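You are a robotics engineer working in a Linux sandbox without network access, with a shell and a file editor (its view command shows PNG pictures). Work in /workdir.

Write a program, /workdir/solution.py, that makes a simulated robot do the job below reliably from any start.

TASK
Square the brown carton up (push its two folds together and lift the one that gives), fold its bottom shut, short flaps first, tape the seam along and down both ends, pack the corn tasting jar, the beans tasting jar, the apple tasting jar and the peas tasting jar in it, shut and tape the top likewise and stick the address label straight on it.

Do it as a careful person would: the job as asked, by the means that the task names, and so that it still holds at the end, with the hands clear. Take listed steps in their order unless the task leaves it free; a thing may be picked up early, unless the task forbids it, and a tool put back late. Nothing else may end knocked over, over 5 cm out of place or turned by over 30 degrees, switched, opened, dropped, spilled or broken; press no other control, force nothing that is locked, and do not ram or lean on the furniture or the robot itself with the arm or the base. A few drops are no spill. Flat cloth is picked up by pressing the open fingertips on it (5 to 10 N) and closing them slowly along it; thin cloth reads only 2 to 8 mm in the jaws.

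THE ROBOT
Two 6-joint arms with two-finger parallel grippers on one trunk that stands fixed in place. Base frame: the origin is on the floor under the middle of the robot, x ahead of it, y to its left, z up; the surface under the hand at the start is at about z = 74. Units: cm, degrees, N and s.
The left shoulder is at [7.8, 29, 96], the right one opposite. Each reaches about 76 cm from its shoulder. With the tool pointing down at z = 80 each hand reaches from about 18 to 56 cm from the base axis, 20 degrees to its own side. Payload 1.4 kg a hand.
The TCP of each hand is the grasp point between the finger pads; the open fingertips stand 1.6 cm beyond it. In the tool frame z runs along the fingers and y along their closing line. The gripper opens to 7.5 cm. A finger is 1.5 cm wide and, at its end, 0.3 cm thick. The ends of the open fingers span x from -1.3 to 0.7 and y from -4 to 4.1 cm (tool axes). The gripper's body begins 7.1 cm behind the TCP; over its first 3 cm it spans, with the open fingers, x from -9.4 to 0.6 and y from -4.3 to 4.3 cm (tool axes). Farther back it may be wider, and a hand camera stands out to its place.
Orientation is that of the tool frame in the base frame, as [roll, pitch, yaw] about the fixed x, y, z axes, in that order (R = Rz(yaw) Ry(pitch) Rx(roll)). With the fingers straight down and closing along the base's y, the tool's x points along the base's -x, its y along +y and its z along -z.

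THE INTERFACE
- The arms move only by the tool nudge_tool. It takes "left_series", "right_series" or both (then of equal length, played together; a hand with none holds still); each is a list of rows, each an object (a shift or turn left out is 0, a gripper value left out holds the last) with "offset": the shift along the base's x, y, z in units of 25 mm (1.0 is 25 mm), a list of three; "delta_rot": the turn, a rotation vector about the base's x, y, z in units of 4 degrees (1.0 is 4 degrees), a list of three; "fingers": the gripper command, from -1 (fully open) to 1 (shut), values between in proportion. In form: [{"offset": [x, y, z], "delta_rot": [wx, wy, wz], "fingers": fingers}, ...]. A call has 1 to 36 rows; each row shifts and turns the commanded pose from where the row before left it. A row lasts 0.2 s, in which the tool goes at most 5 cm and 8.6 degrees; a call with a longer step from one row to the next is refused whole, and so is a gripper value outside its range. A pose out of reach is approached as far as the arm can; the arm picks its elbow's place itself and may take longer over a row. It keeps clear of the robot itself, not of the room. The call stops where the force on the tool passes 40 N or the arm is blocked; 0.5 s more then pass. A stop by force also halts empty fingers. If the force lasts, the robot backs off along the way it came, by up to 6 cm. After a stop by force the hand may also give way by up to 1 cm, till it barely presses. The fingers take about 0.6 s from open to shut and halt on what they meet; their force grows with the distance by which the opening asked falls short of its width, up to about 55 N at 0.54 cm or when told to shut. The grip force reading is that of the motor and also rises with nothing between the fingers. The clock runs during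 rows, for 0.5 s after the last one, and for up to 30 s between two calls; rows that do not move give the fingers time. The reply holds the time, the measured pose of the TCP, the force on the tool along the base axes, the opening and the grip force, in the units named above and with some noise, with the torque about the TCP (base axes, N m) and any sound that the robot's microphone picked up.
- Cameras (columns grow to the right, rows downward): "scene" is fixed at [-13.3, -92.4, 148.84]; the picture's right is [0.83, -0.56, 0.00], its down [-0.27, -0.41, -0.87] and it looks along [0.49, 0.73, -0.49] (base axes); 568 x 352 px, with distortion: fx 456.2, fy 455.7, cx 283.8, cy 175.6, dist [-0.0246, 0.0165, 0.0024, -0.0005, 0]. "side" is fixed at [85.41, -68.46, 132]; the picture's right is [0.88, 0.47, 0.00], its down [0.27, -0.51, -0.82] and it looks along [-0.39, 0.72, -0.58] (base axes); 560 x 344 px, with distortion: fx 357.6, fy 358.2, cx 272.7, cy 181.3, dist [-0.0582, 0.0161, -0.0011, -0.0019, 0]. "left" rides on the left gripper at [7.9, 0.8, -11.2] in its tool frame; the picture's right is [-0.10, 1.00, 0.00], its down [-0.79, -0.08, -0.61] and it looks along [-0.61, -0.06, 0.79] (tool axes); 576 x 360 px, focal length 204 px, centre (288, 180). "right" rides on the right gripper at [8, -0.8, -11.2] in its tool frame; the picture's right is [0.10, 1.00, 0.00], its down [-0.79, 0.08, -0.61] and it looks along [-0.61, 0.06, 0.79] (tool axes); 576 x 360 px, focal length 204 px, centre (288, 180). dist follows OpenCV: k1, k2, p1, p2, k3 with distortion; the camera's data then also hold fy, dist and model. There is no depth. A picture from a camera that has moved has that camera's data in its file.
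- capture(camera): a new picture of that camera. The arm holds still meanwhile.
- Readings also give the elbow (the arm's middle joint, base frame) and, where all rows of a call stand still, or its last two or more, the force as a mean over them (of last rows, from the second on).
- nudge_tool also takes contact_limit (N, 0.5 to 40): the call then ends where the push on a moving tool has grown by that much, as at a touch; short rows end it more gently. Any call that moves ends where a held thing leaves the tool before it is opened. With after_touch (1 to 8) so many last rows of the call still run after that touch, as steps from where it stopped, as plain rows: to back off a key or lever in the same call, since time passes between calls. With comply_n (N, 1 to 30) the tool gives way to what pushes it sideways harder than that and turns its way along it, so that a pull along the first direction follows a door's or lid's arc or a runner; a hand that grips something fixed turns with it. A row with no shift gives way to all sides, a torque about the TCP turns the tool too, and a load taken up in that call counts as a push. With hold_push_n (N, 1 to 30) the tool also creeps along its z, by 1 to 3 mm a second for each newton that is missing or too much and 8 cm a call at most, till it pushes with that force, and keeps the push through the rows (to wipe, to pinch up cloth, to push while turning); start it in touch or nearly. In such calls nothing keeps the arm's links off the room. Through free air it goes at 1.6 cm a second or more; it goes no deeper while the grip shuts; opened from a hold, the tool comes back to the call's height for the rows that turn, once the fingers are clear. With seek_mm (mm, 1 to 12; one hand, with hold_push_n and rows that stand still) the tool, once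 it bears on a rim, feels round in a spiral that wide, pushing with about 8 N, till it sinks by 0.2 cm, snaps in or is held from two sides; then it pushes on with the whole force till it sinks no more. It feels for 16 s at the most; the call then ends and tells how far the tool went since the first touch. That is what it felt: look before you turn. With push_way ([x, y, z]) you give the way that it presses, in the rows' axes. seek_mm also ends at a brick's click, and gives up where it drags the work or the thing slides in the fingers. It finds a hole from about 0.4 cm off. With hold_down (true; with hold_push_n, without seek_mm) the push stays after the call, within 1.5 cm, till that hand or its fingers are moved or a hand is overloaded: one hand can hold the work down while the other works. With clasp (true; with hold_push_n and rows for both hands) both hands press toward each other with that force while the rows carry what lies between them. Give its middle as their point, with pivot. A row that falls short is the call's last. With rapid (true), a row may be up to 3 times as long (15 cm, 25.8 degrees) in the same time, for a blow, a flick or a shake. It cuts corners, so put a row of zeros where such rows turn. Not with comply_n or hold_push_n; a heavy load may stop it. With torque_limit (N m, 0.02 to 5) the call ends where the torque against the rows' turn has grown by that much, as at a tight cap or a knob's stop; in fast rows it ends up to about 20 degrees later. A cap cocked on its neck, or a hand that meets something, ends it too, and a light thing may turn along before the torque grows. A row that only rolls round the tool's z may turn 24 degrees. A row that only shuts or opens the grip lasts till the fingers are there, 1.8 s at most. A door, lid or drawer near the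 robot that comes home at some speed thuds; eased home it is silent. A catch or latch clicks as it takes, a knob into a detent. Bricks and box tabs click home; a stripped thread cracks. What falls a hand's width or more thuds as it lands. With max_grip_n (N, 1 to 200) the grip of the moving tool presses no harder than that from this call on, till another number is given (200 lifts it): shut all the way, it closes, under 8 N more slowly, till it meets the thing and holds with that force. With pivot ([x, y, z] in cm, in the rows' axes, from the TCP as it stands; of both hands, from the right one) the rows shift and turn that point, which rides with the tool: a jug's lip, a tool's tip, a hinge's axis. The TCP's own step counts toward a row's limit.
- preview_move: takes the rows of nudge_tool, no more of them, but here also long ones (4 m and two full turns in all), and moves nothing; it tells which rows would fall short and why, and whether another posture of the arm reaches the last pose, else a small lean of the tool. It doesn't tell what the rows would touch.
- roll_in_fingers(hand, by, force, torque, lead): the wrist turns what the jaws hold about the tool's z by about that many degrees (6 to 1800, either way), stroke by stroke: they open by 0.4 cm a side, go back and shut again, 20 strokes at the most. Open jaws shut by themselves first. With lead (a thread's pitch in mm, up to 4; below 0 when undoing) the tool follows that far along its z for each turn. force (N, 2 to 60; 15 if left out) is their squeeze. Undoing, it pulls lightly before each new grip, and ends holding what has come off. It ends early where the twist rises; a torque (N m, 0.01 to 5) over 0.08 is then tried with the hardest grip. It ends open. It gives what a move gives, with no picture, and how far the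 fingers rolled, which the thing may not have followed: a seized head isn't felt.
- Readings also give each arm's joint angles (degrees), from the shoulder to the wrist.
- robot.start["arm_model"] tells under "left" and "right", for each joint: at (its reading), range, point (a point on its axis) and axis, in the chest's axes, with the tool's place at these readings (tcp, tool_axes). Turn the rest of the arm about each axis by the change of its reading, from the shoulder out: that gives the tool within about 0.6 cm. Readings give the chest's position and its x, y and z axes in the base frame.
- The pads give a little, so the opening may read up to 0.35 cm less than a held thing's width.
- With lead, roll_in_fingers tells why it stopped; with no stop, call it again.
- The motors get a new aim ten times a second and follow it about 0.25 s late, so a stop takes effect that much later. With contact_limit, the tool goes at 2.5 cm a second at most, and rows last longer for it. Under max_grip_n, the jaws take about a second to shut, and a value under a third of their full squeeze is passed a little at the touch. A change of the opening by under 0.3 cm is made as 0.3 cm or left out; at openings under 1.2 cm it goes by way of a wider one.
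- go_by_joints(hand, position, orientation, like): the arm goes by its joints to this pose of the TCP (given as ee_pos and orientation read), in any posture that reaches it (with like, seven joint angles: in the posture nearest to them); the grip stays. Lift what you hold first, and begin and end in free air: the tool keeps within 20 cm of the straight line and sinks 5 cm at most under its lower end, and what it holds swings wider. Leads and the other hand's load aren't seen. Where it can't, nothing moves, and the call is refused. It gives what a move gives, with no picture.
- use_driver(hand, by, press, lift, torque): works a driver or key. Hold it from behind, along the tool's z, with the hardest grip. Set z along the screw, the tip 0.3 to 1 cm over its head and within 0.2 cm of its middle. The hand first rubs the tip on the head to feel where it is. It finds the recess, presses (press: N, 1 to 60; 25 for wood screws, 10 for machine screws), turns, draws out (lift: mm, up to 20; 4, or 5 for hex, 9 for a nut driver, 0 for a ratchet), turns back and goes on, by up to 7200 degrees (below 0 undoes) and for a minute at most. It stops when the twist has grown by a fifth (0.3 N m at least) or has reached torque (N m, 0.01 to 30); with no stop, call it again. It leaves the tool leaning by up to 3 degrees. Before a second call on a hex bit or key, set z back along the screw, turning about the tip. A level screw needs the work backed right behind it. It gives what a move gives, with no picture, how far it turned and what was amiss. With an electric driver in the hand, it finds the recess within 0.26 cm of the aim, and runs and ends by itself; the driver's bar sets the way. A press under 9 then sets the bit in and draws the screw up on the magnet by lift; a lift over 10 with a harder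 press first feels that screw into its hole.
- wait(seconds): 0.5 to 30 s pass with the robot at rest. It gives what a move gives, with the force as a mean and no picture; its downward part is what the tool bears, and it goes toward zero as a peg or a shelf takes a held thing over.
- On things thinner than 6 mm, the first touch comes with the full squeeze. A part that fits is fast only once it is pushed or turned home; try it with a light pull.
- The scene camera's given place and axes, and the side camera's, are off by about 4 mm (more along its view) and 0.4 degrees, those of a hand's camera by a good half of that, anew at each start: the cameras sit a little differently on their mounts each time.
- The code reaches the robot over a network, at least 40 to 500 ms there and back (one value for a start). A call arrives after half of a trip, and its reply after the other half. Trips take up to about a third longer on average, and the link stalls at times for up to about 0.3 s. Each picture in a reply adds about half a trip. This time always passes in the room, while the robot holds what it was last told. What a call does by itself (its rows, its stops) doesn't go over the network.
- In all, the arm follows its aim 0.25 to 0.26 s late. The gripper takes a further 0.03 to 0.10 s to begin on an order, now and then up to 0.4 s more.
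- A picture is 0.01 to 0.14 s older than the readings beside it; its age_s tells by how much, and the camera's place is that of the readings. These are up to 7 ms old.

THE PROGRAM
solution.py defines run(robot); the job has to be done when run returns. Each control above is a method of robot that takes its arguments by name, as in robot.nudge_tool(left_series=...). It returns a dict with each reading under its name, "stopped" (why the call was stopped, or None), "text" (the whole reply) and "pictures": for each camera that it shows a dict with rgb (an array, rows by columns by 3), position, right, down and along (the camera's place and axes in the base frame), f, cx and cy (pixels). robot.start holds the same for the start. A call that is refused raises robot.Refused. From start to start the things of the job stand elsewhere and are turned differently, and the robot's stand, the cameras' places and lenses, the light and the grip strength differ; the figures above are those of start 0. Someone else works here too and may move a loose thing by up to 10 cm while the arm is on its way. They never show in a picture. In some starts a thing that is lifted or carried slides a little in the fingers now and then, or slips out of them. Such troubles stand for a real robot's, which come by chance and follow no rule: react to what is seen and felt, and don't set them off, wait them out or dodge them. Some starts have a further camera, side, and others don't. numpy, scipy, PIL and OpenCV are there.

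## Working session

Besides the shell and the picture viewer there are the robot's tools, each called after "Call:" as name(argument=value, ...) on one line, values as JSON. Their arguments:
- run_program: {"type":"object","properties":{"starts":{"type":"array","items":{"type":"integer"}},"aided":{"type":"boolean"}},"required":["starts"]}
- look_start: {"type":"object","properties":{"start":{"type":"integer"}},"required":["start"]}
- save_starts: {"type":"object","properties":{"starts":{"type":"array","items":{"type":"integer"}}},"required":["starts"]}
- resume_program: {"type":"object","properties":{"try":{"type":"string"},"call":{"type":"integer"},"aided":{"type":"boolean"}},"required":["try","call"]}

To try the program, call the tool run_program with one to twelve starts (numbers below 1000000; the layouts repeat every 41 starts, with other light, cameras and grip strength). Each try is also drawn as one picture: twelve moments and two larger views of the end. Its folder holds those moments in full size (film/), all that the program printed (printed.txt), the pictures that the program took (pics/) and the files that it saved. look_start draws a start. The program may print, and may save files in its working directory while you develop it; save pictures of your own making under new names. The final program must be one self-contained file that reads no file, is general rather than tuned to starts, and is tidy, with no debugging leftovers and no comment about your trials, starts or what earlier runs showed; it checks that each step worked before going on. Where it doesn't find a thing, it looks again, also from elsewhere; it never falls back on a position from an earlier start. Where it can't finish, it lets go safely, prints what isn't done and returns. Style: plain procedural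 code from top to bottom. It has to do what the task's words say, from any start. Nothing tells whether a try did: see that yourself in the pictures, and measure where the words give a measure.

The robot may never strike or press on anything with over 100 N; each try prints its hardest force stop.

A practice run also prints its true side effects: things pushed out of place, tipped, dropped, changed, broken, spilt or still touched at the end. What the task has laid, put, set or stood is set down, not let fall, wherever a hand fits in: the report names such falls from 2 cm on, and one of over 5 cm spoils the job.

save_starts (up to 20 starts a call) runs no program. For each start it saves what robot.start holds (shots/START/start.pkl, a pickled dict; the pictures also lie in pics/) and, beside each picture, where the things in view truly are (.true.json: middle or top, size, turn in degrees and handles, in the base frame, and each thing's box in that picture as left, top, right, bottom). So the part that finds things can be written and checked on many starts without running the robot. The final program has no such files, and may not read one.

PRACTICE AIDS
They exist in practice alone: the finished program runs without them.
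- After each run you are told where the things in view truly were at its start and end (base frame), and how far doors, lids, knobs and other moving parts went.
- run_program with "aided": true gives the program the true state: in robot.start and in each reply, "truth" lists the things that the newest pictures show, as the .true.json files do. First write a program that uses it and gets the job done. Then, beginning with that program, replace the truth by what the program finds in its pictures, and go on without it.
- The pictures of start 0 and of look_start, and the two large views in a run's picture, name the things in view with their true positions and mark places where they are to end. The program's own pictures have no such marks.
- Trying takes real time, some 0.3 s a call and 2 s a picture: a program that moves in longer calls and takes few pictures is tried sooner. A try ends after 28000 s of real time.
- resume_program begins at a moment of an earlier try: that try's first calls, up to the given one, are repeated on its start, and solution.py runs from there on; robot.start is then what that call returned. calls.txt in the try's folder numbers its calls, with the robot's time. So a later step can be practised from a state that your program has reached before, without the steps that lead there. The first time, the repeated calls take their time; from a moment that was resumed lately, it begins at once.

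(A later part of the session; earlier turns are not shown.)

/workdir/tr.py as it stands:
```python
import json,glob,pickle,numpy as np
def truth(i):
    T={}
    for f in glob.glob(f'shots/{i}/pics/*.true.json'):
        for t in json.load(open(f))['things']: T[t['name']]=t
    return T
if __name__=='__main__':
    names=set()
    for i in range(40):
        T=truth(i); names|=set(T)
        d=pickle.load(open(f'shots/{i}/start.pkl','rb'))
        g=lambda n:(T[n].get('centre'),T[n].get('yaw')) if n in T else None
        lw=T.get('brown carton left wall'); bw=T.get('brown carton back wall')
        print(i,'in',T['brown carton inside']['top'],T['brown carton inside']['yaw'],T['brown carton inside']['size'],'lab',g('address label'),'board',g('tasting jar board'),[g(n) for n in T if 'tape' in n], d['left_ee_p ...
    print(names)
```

```bash
cd /workdir && ls && wc -l src/* && cat build.py dev.py mock.py ed.py tt.sh
```

```text
__pycache__
build.py
crop.py
dev.py
dry.py
ed.py
flip.py
geo.py
jac.py
job.py
k1.py
k2.py
kin.py
lg.py
lib.py
mock.py
mont.py
pack.py
pics
runs
see.py
shots
shut.py
solution.py
src
start0
tape.py
tmp
tr.py
tt.sh
up.py
vis.py
  447 src/p1_arm.py
   84 src/p2_see.py
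  171 src/p3_fit.py
  344 src/p4_find.py
  271 src/p5_square.py
  131 src/p6_fold.py
   81 src/p7_carry.py
  202 src/p8_tape.py
   96 src/p9_pack.py
 1827 total
import glob
src='\n\n'.join(open(f).read().rstrip()+'\n' for f in sorted(glob.glob('/workdir/src/p*.py')))
open('/workdir/job.py','w').write(src)
print(len(src.split('\n')),'lines')
import sys,pickle,time,os,traceback
sys.path.insert(0,'/workdir')
import job
from job import *
np.set_printoptions(precision=2,suppress=True,linewidth=170)
TRUE={}
def tone(rgb):
    red, green, blue = cv2.split(np.log(cv2.GaussianBlur(rgb.astype(np.float32), (0, 0), 0.6) + 12))
    return cv2.merge([green, 3 * (red - green), 1.5 * (green - blue)])
def slim(views): return [{k:(x.astype(np.float16) if k=='clear' else x) for k,x in v.items() if k!='tone'} for v in views]
def fat(views): return [dict(v,clear=v['clear'].astype(np.float32),tone=tone(v['rgb'])) for v in views]
class Spy:
    def __init__(s,robot): s.robot=robot; s.start=robot.start; s.n=0; s.note(robot.start)
    def note(s,r):
        for t in r.get('truth',[]): TRUE[t['name'].replace('brown carton ','')]=dict(t,call=s.n)
        for l in r.get('text','').split('\n'):
            if s.n and l and not l.startswith(('left_','right_','clock','chest','stopped','picture','A new','truth')) and 'joints allow' not in l and not(l.startswith('heard') and 'thud' not in l) and 'left_ee_pos' in r:
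                print('  NOTE',s.n,l.replace(' hand out of reach, approached as far as the arm can','')[:110])
    def __getattr__(s,name):
        def call(**kw):
            s.n+=1; r=getattr(s.robot,name)(**kw)
            if name!='capture': r.pop('truth',None); s.moved=s.n
            if r.get('stopped'): print('  STOP',s.n,str(r['stopped'])[:80])
            s.note(r); return r
        return call
def true_places(T):
    P={}
    if 'inside' in T:
        i=T['inside']; P['flat carton']=np.r_[(np.array(i['top'])+4*heading(i['yaw']+90)+6.75*heading(i['yaw']))[:2],i['yaw']]
    for k,n,d in [('board','tasting jar board',0),('label','address label',90),('gun','red tape gun',0)]+[(j,j+' tasting jar',0) for j in ('corn','beans','apple','peas')]:
        if n in T: P[k]=np.r_[T[n]['centre'][:2],T[n]['yaw']+d]
    return P
def true_carton(tag='',brief=False):
    T={k:t for k,t in TRUE.items() if t['call']>LINK['robot'].moved}; sh=None
    for n in ('left wall','right wall','back wall'):
        if n in T: sh=T[n]['now'] if n!='back wall' else 180-T[n]['now']
    if sh is None: return print(tag,'no truth')
    k=np.cos(sh*DEG)*6.8; s=np.sin(sh*DEG); W={'front':(-k,-6.9*s,4.55),'back':(k,6.9*s,4.55),'left':(-9.7,0,4.2),'right':(9.7,0,4.2)}; A=[]; B=[]
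    for w,(a,b,h) in W.items():
        n='brown carton' if w=='front' else w+' wall'
        if n in T: A.append([a,b,0]); B.append(T[n]['centre'])
        for e,sg in (('top',-1),('bottom',1)):
            if '%s %s flap'%(w,e) in T: A.append([a,b,sg*h]); B.append(T['%s %s flap'%(w,e)]['pivot'])
    A=np.array(A); B=np.array(B); M=Rotation.align_vectors(B-B.mean(0),A-A.mean(0))[0].as_matrix(); O=B.mean(0)-M@A.mean(0)
    o,ax=carton_frame(); end='bottom' if M[:,2]@ax[:,2]>0 else 'top'; f=[]
    for d in (X,Y,-X,-Y):
        w=max(W,key=lambda w:unit(M@[*W[w][:2],0])@ax@d); t=T.get('%s %s flap'%(w,end)); f.append('%d'%round(t['now']) if t else '?')
    x=M[:,0]*np.sign(M[:,0]@ax[:,0]); z=M[:,2]*np.sign(M[:,2]@ax[:,2]); r=Rotation.from_matrix(np.c_[x,np.cross(z,x),z]@ax.T).as_rotvec(degrees=True)
    if brief: return print(tag,'| d%.1f %.1f %.1f r%d %d %d s%d'%(*(O-o)@ax,*r.round(),sh),*f)
    st=CARTON['state']; print(tag,'n%d t%d'%(LINK['robot'].n,LINK['now']['clock']),'est %.1f %.1f y%d s%d'%tuple(st[:4]),*st[4:].round().astype(int),'| true d%.1f %.1f %.1f r%d %d %d s%d'%(*(O-o),*r.round(),sh),*f)
SCORE=[0]
def spy_on():
    f0,s0=job.fit,job.see_carton
    def fit(*a,**k):
        r=f0(*a,**k); SCORE[0]=r[1]; return r
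    def see(*a,**k):
        try: return s0(*a,**k)
        finally: true_carton('see %.2f'%SCORE[0])
    job.fit,job.see_carton=fit,see; n0=job.send; l0=job.settle
    def trace(*a): print(LINK['robot'].n,*a,file=open('trace.txt','a'))
    def send(tracks,**k):
        r=n0(tracks,**k); f=[x.name for x in traceback.extract_stack() if x.name not in('send','go','move','both')][-1]
        trace(f,*['%s tip%s d%s F%s T%s w%.1f'%(h[0],(here(h).p+1.6*here(h).R[:,2]).round(1),(here(h).p-AIM[h].p).round(1),reading(h,'force').round().astype(int),reading(h,'wrist_torque').round(1),reading(h,'grip_width')) for h in tracks]); return r
    def settle(v,k,p):
        r=l0(v,k,p); trace('settle',k,len(v),r[0].round(1),'%.2f'%r[1]); return r
    job.send,job.settle=send,settle
STATE=('SENT','AIM','HELD','FAULT','PLACE','SOLID','CARTON')
def save(name):
    pickle.dump(({k:getattr(job,k) for k in STATE},{k:v for k,v in LINK.items() if k not in('robot','now')},LINK['robot'].n,LINK['now']['clock']),open('state_%s.pkl'%name,'wb')); print('== %s n%d t%d'%(name,LINK['robot'].n,LINK['now']['clock']))
def restore(robot):
    import glob
    for f in sorted(glob.glob('/workdir/runs/*/state_*.pkl'),reverse=True):
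        S,L,n,t=pickle.load(open(f,'rb'))
        if abs(t-robot.start['clock'])<0.25 and all(norm(S['SENT'][h][0]-robot.start[h+'_ee_pos'])<6 for h in HANDS):
            for k in STATE: getattr(job,k).clear(); getattr(job,k).update(S[k])
            LINK.update(L,robot=robot,now=robot.start); robot.n=robot.moved=n; return f.split('state_')[1][:-4]
    raise RuntimeError('no state for %s'%robot.start['clock'])
def practise(robot,steps):
    robot=Spy(robot); spy_on(); names=[n for n,_ in steps]
    if robot.start['clock']>1: steps=steps[names.index(restore(robot))+1:]
    else: connect(robot)
    for n,f in steps:
        try: f()
        except Exception as e:
            print('FAILED',n,'n%d'%robot.n,repr(e)[:200],[(x.name,x.lineno) for x in traceback.extract_tb(e.__traceback__)[2:]]); fixed_views(); 'state' in CARTON and true_carton('end'); return
        LINK['now']=robot.wait(seconds=0.5); save(n)
def short(tag=''):
    for c in ('scene','side','left','right'):
        if c in LINK['cameras']:
            LINK['robot'].capture(camera=c)
            if sum(t['call']>LINK['robot'].moved for k,t in TRUE.items() if 'flap' in k)>=7: break
    true_carton(tag,True)
def watch(*names,every=99):
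    m0=job.move
    def move(ways,**k):
        if not any(x.name in names for x in traceback.extract_stack()[-4:]): return m0(ways,**k)
        for i in range(0,len(list(ways.values())[0]),every):
            r=m0({h:w[i:i+every] for h,w in ways.items()},**k); o,ax=carton_frame()
            short(' '.join('%s%s F%s'%(h[0],((here(h).p+1.6*here(h).R[:,2]-o)@ax).round(1),(reading(h,'force')@ax).round().astype(int)) for h in ways).replace('  ',' ').replace('[ ','['))
        return r
    job.move=move
def log_rolls():
    r0=job.roll
    def roll(*a,**k):
        r=r0(*a,**k); o,ax=held_frame('right',here('right')); A=carton_frame()[1]; side=((o+ax@ROLLER-carton_top())@A)[1]
        print(LINK['robot'].n,*['%g'%x for x in np.round(a[-1],1)],'-> %.1f %.1f y%.1f'%(*r,side),'F%d %d'%tuple((reading('right','force')@A)[::2]),'T%.2f'%(reading('right','wrist_torque')@A)[1],'l%d'%(np.arcsin(ax[:,0]@A[:,0])/DEG),'a%d %d'%tuple((ax[:,2]@A)[::2]/DEG),'rip'*LINK['now']['text'].split('heard')[-1].count(' rip')*heard('rip'),'snap'*heard('snap')); return r
    job.roll=roll
from dev import *
class Mock:
    def __init__(s,start=0):
        d=pickle.load(open('/workdir/shots/%d/start.pkl'%start,'rb')); s.start=d; s.t=0; s.n=0; s.stop=0.3; s.w={h:7.5 for h in HANDS}
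        s.P={h:(np.array(d[h+'_ee_pos']),Rotation.from_euler('xyz',d[h+'_orientation'],degrees=True)) for h in HANDS}
    def reply(s):
        r={'stopped':None,'text':'','clock':s.t}
        for h in HANDS: r.update({h+'_ee_pos':s.P[h][0],h+'_orientation':s.P[h][1].as_euler('xyz',degrees=True),h+'_grip_width':s.w[h],h+'_force':[0,0,0],h+'_wrist_torque':[0,0,0],h+'_grip_force':0})
        return r
    def nudge_tool(s,**kw):
        s.n+=1
        for h in HANDS:
            for row in kw.get(h+'_series',[]):
                assert norm(np.array(row['offset']))<=2 and norm(np.array(row['delta_rot']))<=2.15 and len(kw[h+'_series'])<=36
                s.P[h]=(s.P[h][0]+2.5*np.array(row['offset']),Rotation.from_rotvec(4*np.array(row['delta_rot']),degrees=True)*s.P[h][1]); s.w[h]=max((1-row['fingers'])*3.75,s.stop)
        for h in HANDS:
            if h+'_series' in kw and AIM[h].push.any():
                q=joints_for(h,*SENT[h])[0]-SERVO_GIVE*joint_torques(h,commanded(h,AIM[h])[1],AIM[h].push); p,R=frames(h,q)[:2]; s.P[h]=(p,Rotation.from_matrix(R))
            elif h+'_series' in kw: s.P[h]=(SENT[h][0],Rotation.from_matrix(SENT[h][1]))
        s.t+=0.7+0.2*max(len(kw.get(h+'_series',[])) for h in HANDS); return s.reply()
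    def wait(s,seconds): s.t+=seconds; return s.reply()
    def capture(s,camera): return {'pictures':s.start['pictures']}
from tr import truth
def scene(s):
    "the things of a layout, from the saved truth"
    for d in (AIM,HELD,PLACE,SOLID,CARTON): d.clear()
    connect(Mock(s)); P=true_places({k.replace('brown carton ',''):t for k,t in truth(s).items()}); R=pickle.load(open('/workdir/tmp/rooms.pkl','rb'))[s]
    P.setdefault('gun',R['gun'])
    for j in JARS: P.setdefault(j,P['board'])
    for n,p in P.items(): note(n,p)
    c=PLACE['corner']=R['corner']; A=spin(Z,c[2]); SOLID['table']=[box([60,0,64],[60,120,10])]; SOLID['wall']=[box(level(c,100)+9*A[:,1],[100,10,60],A)]
    B=A@spin(Y,31); SOLID['placard']=[box(np.maximum(level(c,74)+A@[45,-67,0],[63,-99,0])+B@[3,0,15],[3,23,16],B)]
    for h in HANDS: 
        w=way_at(h,PARK[h],7.5); LINK['robot'].P[h]=(w.p,Rotation.from_matrix(w.R)); LINK['now']=LINK['robot'].reply(); take_as_aim(h)
def blind():
    job.look=lambda c:None; job.look_again=lambda *a:0; job.locate=lambda v,k,p,*a,**kw:(p,1)
    def see(hand,loose=1,folds=6,views=None):
        if not views: glance(hand,carton_frame()[0])
        return 0
    job.norm_=job.norm
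    job.see_carton=see; c0=job.choose
    def ch(*a,**k):
        r=c0(*a,**k); CH[sys._getframe(1).f_code.co_name+':%d'%sys._getframe(1).f_lineno+a[0][0]]=r; return r
    job.choose=ch
CH={}
def load(run,name,s=0):
    S,L,n,t=pickle.load(open('/workdir/runs/%s/state_%s.pkl'%(run,name),'rb')); scene(s); blind()
    for k in STATE: getattr(job,k).clear(); getattr(job,k).update(S[k])
    LINK.update(L)
    for h in HANDS: LINK['robot'].P[h]=(SENT[h][0],Rotation.from_matrix(SENT[h][1]))
    LINK['now']=LINK['robot'].reply()
def why(hand,ways,other=None,boxes=None):
    w=stack(ways); _,q,sp=commanded(hand,w); A=arm_balls(hand,q,w.gap); out=['spare',sp.round().astype(int),'own %.1f'%A[2].min(),'box %.1f'%(distance(A[0],boxes or others())-A[1]).min(),'q',q[sp.argmin()].round().astype(int)]
    if other:
        o=stack(other); B=arm_balls(OTHER[hand],commanded(OTHER[hand],o)[1],o.gap); b=between(A,B); k=b.argmin(); f=lambda r:r+1.5*(r>3.5)
        D=norm(A[0][k][:,None]-B[0][min(k,len(other)-1)])-f(A[1])[:,None]-f(B[1]); out+=['apart %.1f'%b.min(),k,*np.unravel_index(D.argmin(),D.shape)]
    print(hand,*out)
def verbose():
    c0=job.choose; L=[]
    def ch(*a,**k):
        r=c0(*a,**k); L.append('%s%s%.1f'%(a[0][0],str(r[0]).replace(' ',''),r[1])); return r
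    r0=job.clasping_rooms
    def cr(*a):
        r=r0(*a); L.append('cl%d:%.1f'%(r.argmax(),r.max())); return r
    s0=job.send
    def send(tracks,**k):
        f=[x.name+':%d'%x.lineno for x in traceback.extract_stack() if x.name not in('send','go','move','both','roll')][-1]
        for h,t in tracks.items():
            w=stack(t); _,q,sp=commanded(h,w); A=arm_balls(h,q,w.gap); o=stack(tracks.get(OTHER[h],[AIM[OTHER[h]]])); b=between(A,arm_balls(OTHER[h],commanded(OTHER[h],o)[1],o.gap)).min()
            if (sp.min()<2 or A[2].min()<0.3 or b<0.5) and not f.startswith('travel'): L.append('!%s %s sp%.0f own%.1f ap%.1f'%(f,h[0],sp.min(),A[2].min(),b))
        return s0(tracks,**k)
    ro=job.roll; job.roll=lambda *a,**k:ro(*a,**k)-[0.5*(a[-1][1]>0.1),0]
    job.choose,job.clasping_rooms,job.send=ch,cr,send; job.see_in_hand=lambda *a:1; job.heard=lambda s:2 if s=='rip' else HEAR(); return L
HEAR=lambda c=[0]:(c.__setitem__(0,c[0]+1),c[0]%4==0)[1]
def attempt(f):
    try: f(); return ''
    except RuntimeError as x: return str(x)+str([f.name+':%d'%f.lineno for f in traceback.extract_tb(x.__traceback__)[2:-1]])
def edit(f,*pairs):
    import glob; f=glob.glob('/workdir/src/p%s*'%f)[0]; s=open(f).read()
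    for p in pairs:
        if len(p)==2: assert p[0] in s,(f,p[0]); s=s.replace(*p)
        else: a=s.index(p[0]); b=s.index(p[1],a) if p[1] else len(s); s=s[:a]+p[2]+s[b:]
    open(f,'w').write(s)
#!/bin/bash
# tt.sh run from to
awk -v a=$2 -v b=$3 '$1>=a && $1<=b' runs/$1/trace.txt | sed -E 's/ ([lr]) tip/ \1/g; s/ +/ /g; s/\[ /[/g; s/-?0\. /0 /g; s/-?0\.\]/0]/g' | cut -c1-170
```

```bash
cd /workdir && cat src/p0*.py src/p1_arm.py
```

```text
"""Makes up the carton, packs the four jars in it, tapes it shut and labels it.

Lengths are in cm, angles in degrees, forces in N and torques in N m.
"""
from collections import namedtuple
from itertools import combinations, product

import cv2
import numpy as np
from scipy.ndimage import gaussian_filter1d, maximum_filter1d
from scipy.sparse.csgraph import dijkstra
from scipy.spatial.transform import Rotation

DEG = np.pi / 180
X, Y, Z = np.eye(3)
TABLE = 74.0
WIDE = 7.5
HINGE = (4.18, 4.57)    # from the carton's middle to the hinges of its short and its long flaps
FLAP = 6.85
JARS = ('corn', 'beans', 'apple', 'peas')
HANDS = ('left', 'right')
SIDE = {'left': -1, 'right': 1}
OTHER = {'left': 'right', 'right': 'left'}
SHOULDER = {'left': np.array([6, 30, 96.0]), 'right': np.array([6, -30, 96.0])}
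UPPER_ARM, FOREARM, WRIST, HAND, HAND_OFFSET = 26.405, 25.22, 7.40, 16.63, 4.41
LOW = np.array([-148, -88, 2, -88, 2, -118.0])
HIGH = np.array([173, 118, 175, 88, 178, 118.0])
SERVO_GIVE = 1 / np.array([5, 5, 5, 0.33, 0.35, 0.21])      # degrees per N m that the readings show
LINK_GIVE = np.array([0.04, 0.04, 0.04, 0.45, 0.5, 0.5])    # degrees per N m that they do not show
PARK = {'left': np.array([6, -10, 115, 55, 90, 0.0]), 'right': np.array([-20, -10, 115, 55, 90, 0.0])}

# A waypoint: the true pose of the TCP, the force and torque that it exerts, and the jaws' opening.
Way = namedtuple('Way', 'p R push gap')

RNG = np.random.default_rng(0)
LINK = {}       # the robot and its newest readings
SENT = {}       # per hand, the pose that the robot was last told
AIM = {}        # per hand, the waypoint that this stands for
HELD = {}       # per hand, the weight and the shape of what it carries
FAULT = {'left': np.zeros(17), 'right': np.zeros(17), 'scene': np.zeros(6), 'side': np.zeros(6)}
PLACE = {}      # where the things are
CARTON = {}     # how the carton stands, and its state: x, y, yaw, corner angle and the open end's four folds
SOLID = {}      # the boxes that they fill


# ---------------------------------------------------------------- geometry

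def dot(a, b):
    return (a * b).sum(-1)


def norm(a):
    return np.sqrt(dot(a, a))


def unit(a):
    return a / (norm(a)[..., None] + 1e-9)


def spin(axis, angle):
    a = np.asarray(angle)[..., None, None] * DEG
    K = np.array([[0, -axis[2], axis[1]], [axis[2], 0, -axis[0]], [-axis[1], axis[0], 0]])
    return np.eye(3) + np.sin(a) * K + (1 - np.cos(a)) * (K @ K)


def heading(yaw):
    return np.array([np.cos(yaw * DEG), np.sin(yaw * DEG), 0])


def bearing(v):
    return np.arctan2(v[1], v[0]) / DEG


def wrap(angle, period=360):
    return (angle + period / 2) % period - period / 2


def level(p, z):
    return np.array([p[0], p[1], z])


def tool(yaw=0, lean=0, roll=0):
    """Fingers down, rolled about the vertical, leaned to point ahead, and headed by yaw."""
    return spin(Z, yaw) @ spin(Y, -lean) @ spin(Z, roll) * [-1, 1, -1]


def way(p, R, gap, force=(0, 0, 0), at=None):
    p = np.asarray(p, float)
    torque = np.zeros(3) if at is None else np.cross(at - p, force) / 100
    return Way(p, R, np.concatenate([force, torque]), gap)


def shifted(w, by=0, gap=None):
    """The waypoint moved, and no longer pushing."""
    return way(w.p + by, w.R, w.gap if gap is None else gap)


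def stack(ways):
    return Way(*[np.array(field, float) for field in zip(*ways)])


# ---------------------------------------------------------------- kinematics

def joints_for(hand, p, R):
    """The joint angles for a pose, and by how many degrees the elbow is short of its full stretch."""
    s, x, z = SIDE[hand], R[..., 0], R[..., 2]
    d = p - HAND * z - HAND_OFFSET * x - SHOULDER[hand]
    out = unit(d * [1, 1, 0])
    across = np.cross(Z, out)
    sideways = dot(z, across)
    flat = unit(z - across * sideways[..., None])
    d = d - WRIST * flat
    r, up = dot(d, out) - 2, d[..., 2]
    span = np.hypot(r, up)
    bend = np.arccos(np.clip((span ** 2 - UPPER_ARM ** 2 - FOREARM ** 2) / (2 * UPPER_ARM * FOREARM), -1, 1))
    lift = np.arctan2(r, up) - np.arctan2(FOREARM * np.sin(bend), UPPER_ARM + FOREARM * np.cos(bend))
    bend = bend + 13.75 * DEG
    pitch = np.arctan2(dot(flat, out), flat[..., 2]) % (2 * np.pi)
    x0 = np.cross(across, flat)
    q = [s * np.arctan2(out[..., 1], out[..., 0]), lift, bend, pitch - lift - bend,
         np.pi / 2 - s * np.arcsin(np.clip(sideways, -1, 1)), s * np.arctan2(dot(x, np.cross(z, x0)), dot(x, x0))]
    return np.stack(q, -1) / DEG, (UPPER_ARM + FOREARM - 0.25 - span) * 8


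def frames(hand, q):
    """The TCP, the tool's axes, and each joint's axis and a point on it."""
    s = SIDE[hand]
    A = spin(Z, s * q[..., 0])
    across = A[..., 1]
    shoulder = SHOULDER[hand] + 2 * A[..., 0]
    elbow = shoulder + UPPER_ARM * (A @ spin(Y, q[..., 1]))[..., 2]
    cuff = elbow + FOREARM * (A @ spin(Y, q[..., 1] + q[..., 2] - 13.75))[..., 2]
    B = A @ spin(Y, q[..., 1] + q[..., 2] + q[..., 3])
    wrist = cuff + WRIST * B[..., 2]
    R = B @ spin(X, s * (q[..., 4] - 90)) @ spin(Z, s * q[..., 5])
    axes = np.stack([s * A[..., 2], across, across, across, s * B[..., 0], s * R[..., 2]], -2)
    points = np.stack([shoulder - 2 * A[..., 0], shoulder, elbow, cuff, wrist, wrist], -2)
    return wrist + HAND * R[..., 2] + HAND_OFFSET * R[..., 0], R, axes, points


def joint_torques(hand, q, push):
    """The joint torques that go into the push and into carrying what the hand holds."""
    p, R, axes, points = frames(hand, q)
    force, torque = push[..., :3], push[..., 3:]
    if hand in HELD:
        weight = HELD[hand]['weight'] * Z
        force, torque = force + weight, torque + np.cross(R @ HELD[hand]['middle'], weight) / 100
    return dot(axes, np.cross(p[..., None, :] - points, force[..., None, :]) / 100 + torque[..., None, :])


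def misreading(hand, q, fault):
    """True minus read joint angles: the encoders' offsets and the sag under the arm's own weight."""
    _, R, axes, points = frames(hand, q)
    middles = (points[..., 1:5, :] + points[..., 2:6, :]) / 2
    middles = np.concatenate([middles, (points[..., 5, :] + 7 * R[..., 2])[..., None, :]], -2)
    borne = np.triu(np.ones((6, 6)))[:, 1:] * [11.8, 9.8, 4.4, 3.4, 5.9]
    torque = dot(axes, np.cross(borne @ middles - borne.sum(1)[:, None] * points, -Z)) / 100
    give = np.array([0, 0.04, 0.02, 0.5, 1.3, 0]) + fault[..., 15:17] @ np.eye(6)[3:5]
    return fault[..., :6] + give * torque


def commanded(hand, w):
    """For waypoints: the joint angles to ask for, the true ones, and the degrees left to the arm's limits."""
    q, stretch = joints_for(hand, w.p - FAULT[hand][12:15], w.R)
    asked = q - misreading(hand, q, FAULT[hand]) + (SERVO_GIVE + LINK_GIVE) * joint_torques(hand, q, w.push)
    spare = np.minimum(np.minimum(asked, q) - LOW, HIGH - np.maximum(asked, q)).min(-1)
    return asked, q, np.minimum(spare, stretch)


def reading(hand, name):
    return np.array(LINK['now'][hand + '_' + name], float)


def read_pose(hand):
    return reading(hand, 'ee_pos'), Rotation.from_euler('xyz', reading(hand, 'orientation'), degrees=True).as_matrix()


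def true_joints(hand):
    q = joints_for(hand, *read_pose(hand))[0]
    strain = (joints_for(hand, *SENT[hand])[0] - q) / SERVO_GIVE
    return q + misreading(hand, q, FAULT[hand]) - LINK_GIVE * strain


def way_at(hand, q, gap):
    p, R = frames(hand, q)[:2]
    return way(p + FAULT[hand][12:15], R, gap)


def here(hand):
    """Where the hand truly is."""
    return way_at(hand, true_joints(hand), AIM[hand].gap if hand in AIM else WIDE)


def take_as_aim(hand):
    SENT[hand] = read_pose(hand)
    AIM[hand] = here(hand)


# ---------------------------------------------------------------- clearance

FINGER_BALLS = [(-0.3, 0.2, 0.9, 0.7), (-0.6, 0.3, -0.5, 1.0), (-0.2, 0.6, -2.2, 0.8), (-3.4, 0.6, -2.2, 1.1),
                (-0.3, 1.0, -4.2, 1.1), (-2.8, 1.0, -4.2, 1.2), (-5.4, 1.0, -4.2, 1.2), (-0.6, 1.3, -6.2, 1.3),
                (-4.4, 1.3, -6.2, 1.3), (-7.6, 1.3, -6.2, 1.3)]
# Balls that fill the hand, fingertips first: centre in the tool's axes, radius, and the finger they ride on.
HAND_BALLS = np.array([(x, s * y, z, r, s) for x, y, z, r in FINGER_BALLS for s in (1, -1)]
                      + [(x, y, -8.6, 1.6, 0) for x in (-0.9, -4.4, -7.9) for y in (-3, 0, 3)]
                      + [(-4.4, 0, -12.5, 3.3, 0), (-4.4, 0, -16.6, 3.8, 0), (2, 0, -11.2, 0.9, 0),
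                         (5, 0, -11.2, 1.1, 0), (7.9, 0, -11.2, 2.0, 0)])


def box(middle, half, axes=np.eye(3)):
    return np.asarray(middle, float), np.asarray(half, float), axes


BODY = [box([4, 0, 82], [12.2, 44, 5.6]), box([-4, 0, 115], [3.5, 3.5, 30])]


def solids(*without):
    return [b for name, boxes in SOLID.items() if name not in without for b in boxes]


def distance(points, boxes):
    least = np.full(points.shape[:-1], 99.0)
    for middle, half, axes in boxes:
        e = np.abs((points - middle) @ axes) - half
        least = np.minimum(least, norm(np.maximum(e, 0)) + np.minimum(e.max(-1), 0))
    return least


def arm_balls(hand, q, gap):
    """Centres and radii of balls that fill the hand, its load and the arm, and their room to the robot."""
    p, R, axes, points = frames(hand, q)
    balls = np.concatenate([HAND_BALLS, HELD[hand]['balls']]) if hand in HELD else HAND_BALLS
    local = balls[:, :3] + np.asarray(gap)[..., None, None] / 2 * balls[:, 4:] * Y
    tip = p[..., None, :] + local @ np.swapaxes(R, -1, -2)
    shoulder, elbow, cuff, wrist = (points[..., k:k + 1, :] for k in (1, 2, 3, 4))
    upper = shoulder + (elbow - shoulder) * np.linspace(-0.2, 0.8, 6)[:, None]
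    own = (norm(tip[..., None, :] - upper[..., None, :5, :]).min(-1) - balls[:, 3] - 4).min(-1)
    crook = elbow + 6 * unit(np.cross(cuff - elbow, axes[..., 1:2, :]))
    forearm = cuff + (crook - cuff) * np.linspace(0, 1, 5)[:, None]
    centres = np.concatenate([tip, wrist - 6 * SIDE[hand] * axes[..., 4:5, :], forearm, elbow, upper[..., 2:, :]], -2)
    radii = np.r_[balls[:, 3], [3.8] * 11]
    own = np.minimum(own, (distance(centres, BODY) - radii).min(-1))
    return centres + FAULT[hand][12:15], radii, own


def between(a, b):
    """The room between the two arms' balls; the robot keeps its thick links farther apart than its hands."""
    (ca, ra), (cb, rb) = ((centres, radii + 1.5 * (radii > 3.5)) for centres, radii, *_ in (a, b))
    square = dot(ca, ca)[..., :, None] + dot(cb, cb)[..., None, :] - 2 * ca @ np.swapaxes(cb, -1, -2)
    return (np.sqrt(np.maximum(square, 0)) - ra[:, None] - rb).min((-1, -2))


def room(hand, plans, boxes, near=(), other=None, tips=4):
    """For each plan (a list of waypoints), the least room that it leaves; five degrees of joint range count as 1.

    The fingertips may touch the boxes in near, which holds a list of them for each waypoint or one for all;
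    other holds the other hand's waypoints.
    """
    w = stack([stack(plan) for plan in plans])
    _, q, spare = commanded(hand, w)
    centres, radii, own = arm_balls(hand, q, w.gap)
    least = np.minimum(np.minimum(spare / 5, own), (distance(centres, boxes) - radii).min(-1))
    for k, touched in enumerate(near):
        part = slice(None) if len(near) == 1 else k
        gaps = distance(centres[:, part, tips:], touched) - radii[tips:]
        least[:, part] = np.minimum(least[:, part], gaps.min(-1) + 0.8)
    if other is not None:
        o = stack(other)
        theirs = arm_balls(OTHER[hand], commanded(OTHER[hand], o)[1], o.gap)
        least = np.minimum(least, between((centres, radii), theirs) - 0.8)
    return least.min(1)


def choose(hand, plan, options, boxes, cost=None, enough=1.5, **around):
    """The option whose plan leaves enough room at the least cost, and the room that it leaves."""
    options = list(options)
    rooms = np.concatenate([room(hand, [plan(*o) for o in options[k:k + 200]], boxes, **around)
                            for k in range(0, len(options), 200)])
    costs = np.array([cost(*o) for o in options]) if cost else 0
    best = np.argmax(np.minimum(rooms, enough) + 0.05 * rooms - costs)
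    return options[best], rooms[best]


# ---------------------------------------------------------------- motion

def need(condition, trouble):
    if not condition:
        raise RuntimeError(trouble)


def blend(a, b, count):
    turn = Rotation.from_matrix(b.R @ a.R.T).as_rotvec()
    return [Way(a.p + t * (b.p - a.p), Rotation.from_rotvec(t * turn).as_matrix() @ a.R,
                a.push + t * (b.push - a.push), b.gap) for t in np.arange(1, count + 1) / count]


def strides(p, R):
    turns = Rotation.from_matrix(R[1:] @ np.swapaxes(R[:-1], 1, 2)).as_rotvec(degrees=True)
    return np.diff(p, axis=0), turns


def send(tracks, **limits):
    """Plays one waypoint a row for each hand; True if the robot stopped before the end."""
    poses, finer = {}, 1
    for hand, track in tracks.items():
        asked, _, spare = commanded(hand, stack(track))
        need(spare.min() > -1.5, 'a place is out of the %s hand\'s reach' % hand)
        p, R = frames(hand, asked)[:2]
        poses[hand] = np.concatenate([[SENT[hand][0]], p]), np.concatenate([[SENT[hand][1]], R])
        shifts, turns = strides(*poses[hand])
        finer = max(finer, int(max(norm(shifts).max() / 4.9, norm(turns).max() / 8.5)) + 1)
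    count = max(1, 36 // finer)
    for first in range(0, len(track), count):
        series = {}
        for hand, (p, R) in poses.items():
            p, R, part = p[first:first + count + 1], R[first:first + count + 1], tracks[hand][first:first + count]
            series[hand + '_series'] = [
                {'offset': (shift / 2.5 / finer).tolist(), 'delta_rot': (turn / 4 / finer).tolist(),
                 'fingers': float(1 - 2 * w.gap / WIDE)}
                for shift, turn, w in zip(*strides(p, R), part) for _ in range(finer)]
            SENT[hand], AIM[hand] = (p[-1], R[-1]), part[-1]
        reply = LINK['now'] = LINK['robot'].nudge_tool(**series, **limits)
        stopped = reply['stopped'] or 'would meet' in reply['text']
        for hand in tracks:
            if stopped or hand + ' hand out of reach' in reply['text']:
                take_as_aim(hand)
        if stopped:
            return True
    return False


def move(ways, step=3.0, turn=7.5, **limits):
    """Moves the hands straight through their waypoints, which they reach at the same moments."""
    tracks = {hand: [AIM[hand]] for hand in ways}
    for targets in zip(*ways.values()):
        count = 1
        for hand, target in zip(ways, targets):
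            shift, angle = strides(*frames(hand, commanded(hand, stack([tracks[hand][-1], target]))[0])[:2])
            count = max(count, int(np.ceil(max(norm(shift[0]) / step, norm(angle[0]) / turn))))
        for hand, target in zip(ways, targets):
            tracks[hand] += blend(tracks[hand][-1], target, count)
    stopped = send({hand: track[1:] for hand, track in tracks.items()}, **limits)
    need(not stopped or 'contact_limit' in limits, 'a move was cut short')
    return stopped


def go(hand, *ways, **pace):
    return move({hand: ways}, **pace)


def set_jaws(hand, gap, rows=3, **limits):
    """Opens or shuts the jaws and returns their opening."""
    send({hand: [AIM[hand]._replace(gap=gap)] * rows}, **limits)
    return float(reading(hand, 'grip_width'))


def gap_on_way(hand, q, goal):
    """The jaws keep their opening for the first half of a way."""
    p = frames(hand, q)[0] + FAULT[hand][12:15]
    return np.where(norm(p - AIM[hand].p) < norm(p - goal.p) - 0.1, AIM[hand].gap, goal.gap)


def route(hand, goal, boxes):
    """Joint angles to pass on a free way to the goal, found on a random roadmap; None if there is none."""
    ends = commanded(hand, stack([AIM[hand], goal]))[1]
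    theirs = arm_balls(OTHER[hand], true_joints(OTHER[hand]), AIM[OTHER[hand]].gap)
    end_points = frames(hand, ends)[0]
    lever = np.array([0.7, 0.7, 0.6, 0.4, 0.35, 0.25])

    def free(q):
        centres, radii, own = arm_balls(hand, q, gap_on_way(hand, q, goal))
        around = np.minimum((distance(centres, boxes) - radii).min(-1), between((centres, radii), theirs) - 1)
        return np.minimum(around, own)

    def spare(q):
        wanted = (end_room + 0.15 * norm(frames(hand, q)[0][:, None] - end_points)).min(1)
        return free(q) - np.minimum(wanted, 2) + 0.3

    end_room = free(ends)
    if between(arm_balls(hand, ends[1], goal.gap), theirs) < 0.5:
        return None
    for count, spread in ((0, 0), (80, 12), (160, 22), (240, 35)):
        t = np.clip(RNG.uniform(-0.4, 1.4, (count, 1)), 0, 1)
        scatter = RNG.normal(0, spread, (count, 6)) * RNG.uniform(0.2, 1.2, (count, 1))
        extra = np.clip(ends[0] + t * (ends[1] - ends[0]) + scatter, LOW + [6, 6, 28, 6, 6, 6], HIGH - 6)
        nodes = np.concatenate([ends, extra[spare(extra) > 0][:70]]) if count else ends
        length = norm((nodes[:, None] - nodes) * lever) + 3
        checked = np.zeros(length.shape, bool)
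        for _ in range(250):
            total, before = dijkstra(length, indices=1, return_predecessors=True)
            if not np.isfinite(total[0]):
                break
            path = [0]
            while path[-1] != 1:
                path.append(before[path[-1]])
            for a, b in zip(path, path[1:]):
                if not checked[a, b] and spare(np.linspace(nodes[a], nodes[b], int(length[a, b] / 1.5))).min() < 0:
                    length[a, b] = length[b, a] = 0
                    break
                checked[a, b] = checked[b, a] = True
            else:
                return nodes[path]
    return None


def travel(hand, goal, without=(), step=4.2, turn=7.5):
    """Takes the hand through free air to the goal, round everything that is known."""
    need(commanded(hand, goal)[2] > -1, 'a place is out of the %s hand\'s reach' % hand)
    path, other = route(hand, goal, solids(*without)), OTHER[hand]
    if path is None and not AIM[other].push.any() and norm(AIM[other].p - way_at(other, PARK[other], 0).p) > 2:
        park(other)
        path = route(hand, goal, solids(*without))
    need(path is not None, 'the %s hand finds no free way' % hand)
    track = []
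    for a, b in zip(path, path[1:]):
        shifts, turns = strides(*frames(hand, np.linspace(a, b, 21))[:2])
        rows = np.r_[0, np.cumsum(np.maximum(norm(shifts) / step, norm(turns) / turn) + 1e-6)]
        times = np.interp(np.linspace(0, rows[-1], int(rows[-1]) + 2)[1:], rows, np.linspace(0, 1, 21))
        track += [way_at(hand, q, gap_on_way(hand, q, goal)) for q in a + np.outer(times, b - a)]
    need(not send({hand: track}), 'a move was cut short')
    if hand not in HELD and norm(read_pose(hand)[0] - SENT[hand][0]) > 0.7:
        take_as_aim(hand)
    if norm(AIM[hand].p - goal.p) > 0.3:
        go(hand, goal)


def park(hand):
    travel(hand, way_at(hand, PARK[hand], AIM[hand].gap))


def hold(hand, w, weight, middle, centres, radius):
    """Notes what the hand has taken: its weight and balls that fill it, as they lie with the hand at waypoint w."""
    local = (np.asarray(centres) - w.p) @ w.R
    HELD[hand] = {'weight': weight, 'middle': (middle - w.p) @ w.R,
                  'balls': np.c_[local, np.broadcast_to(radius, len(local)), np.zeros(len(local))]}


def pause(seconds):
    count = int(np.ceil(seconds / 30))
    for _ in range(count):
        LINK['now'] = LINK['robot'].wait(seconds=seconds / count)


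def heard(sound):
    return sum(line.count(sound) for line in LINK['now']['text'].split('\n') if line.startswith('heard'))
cat: 'src/p0*.py': No such file or directory
```

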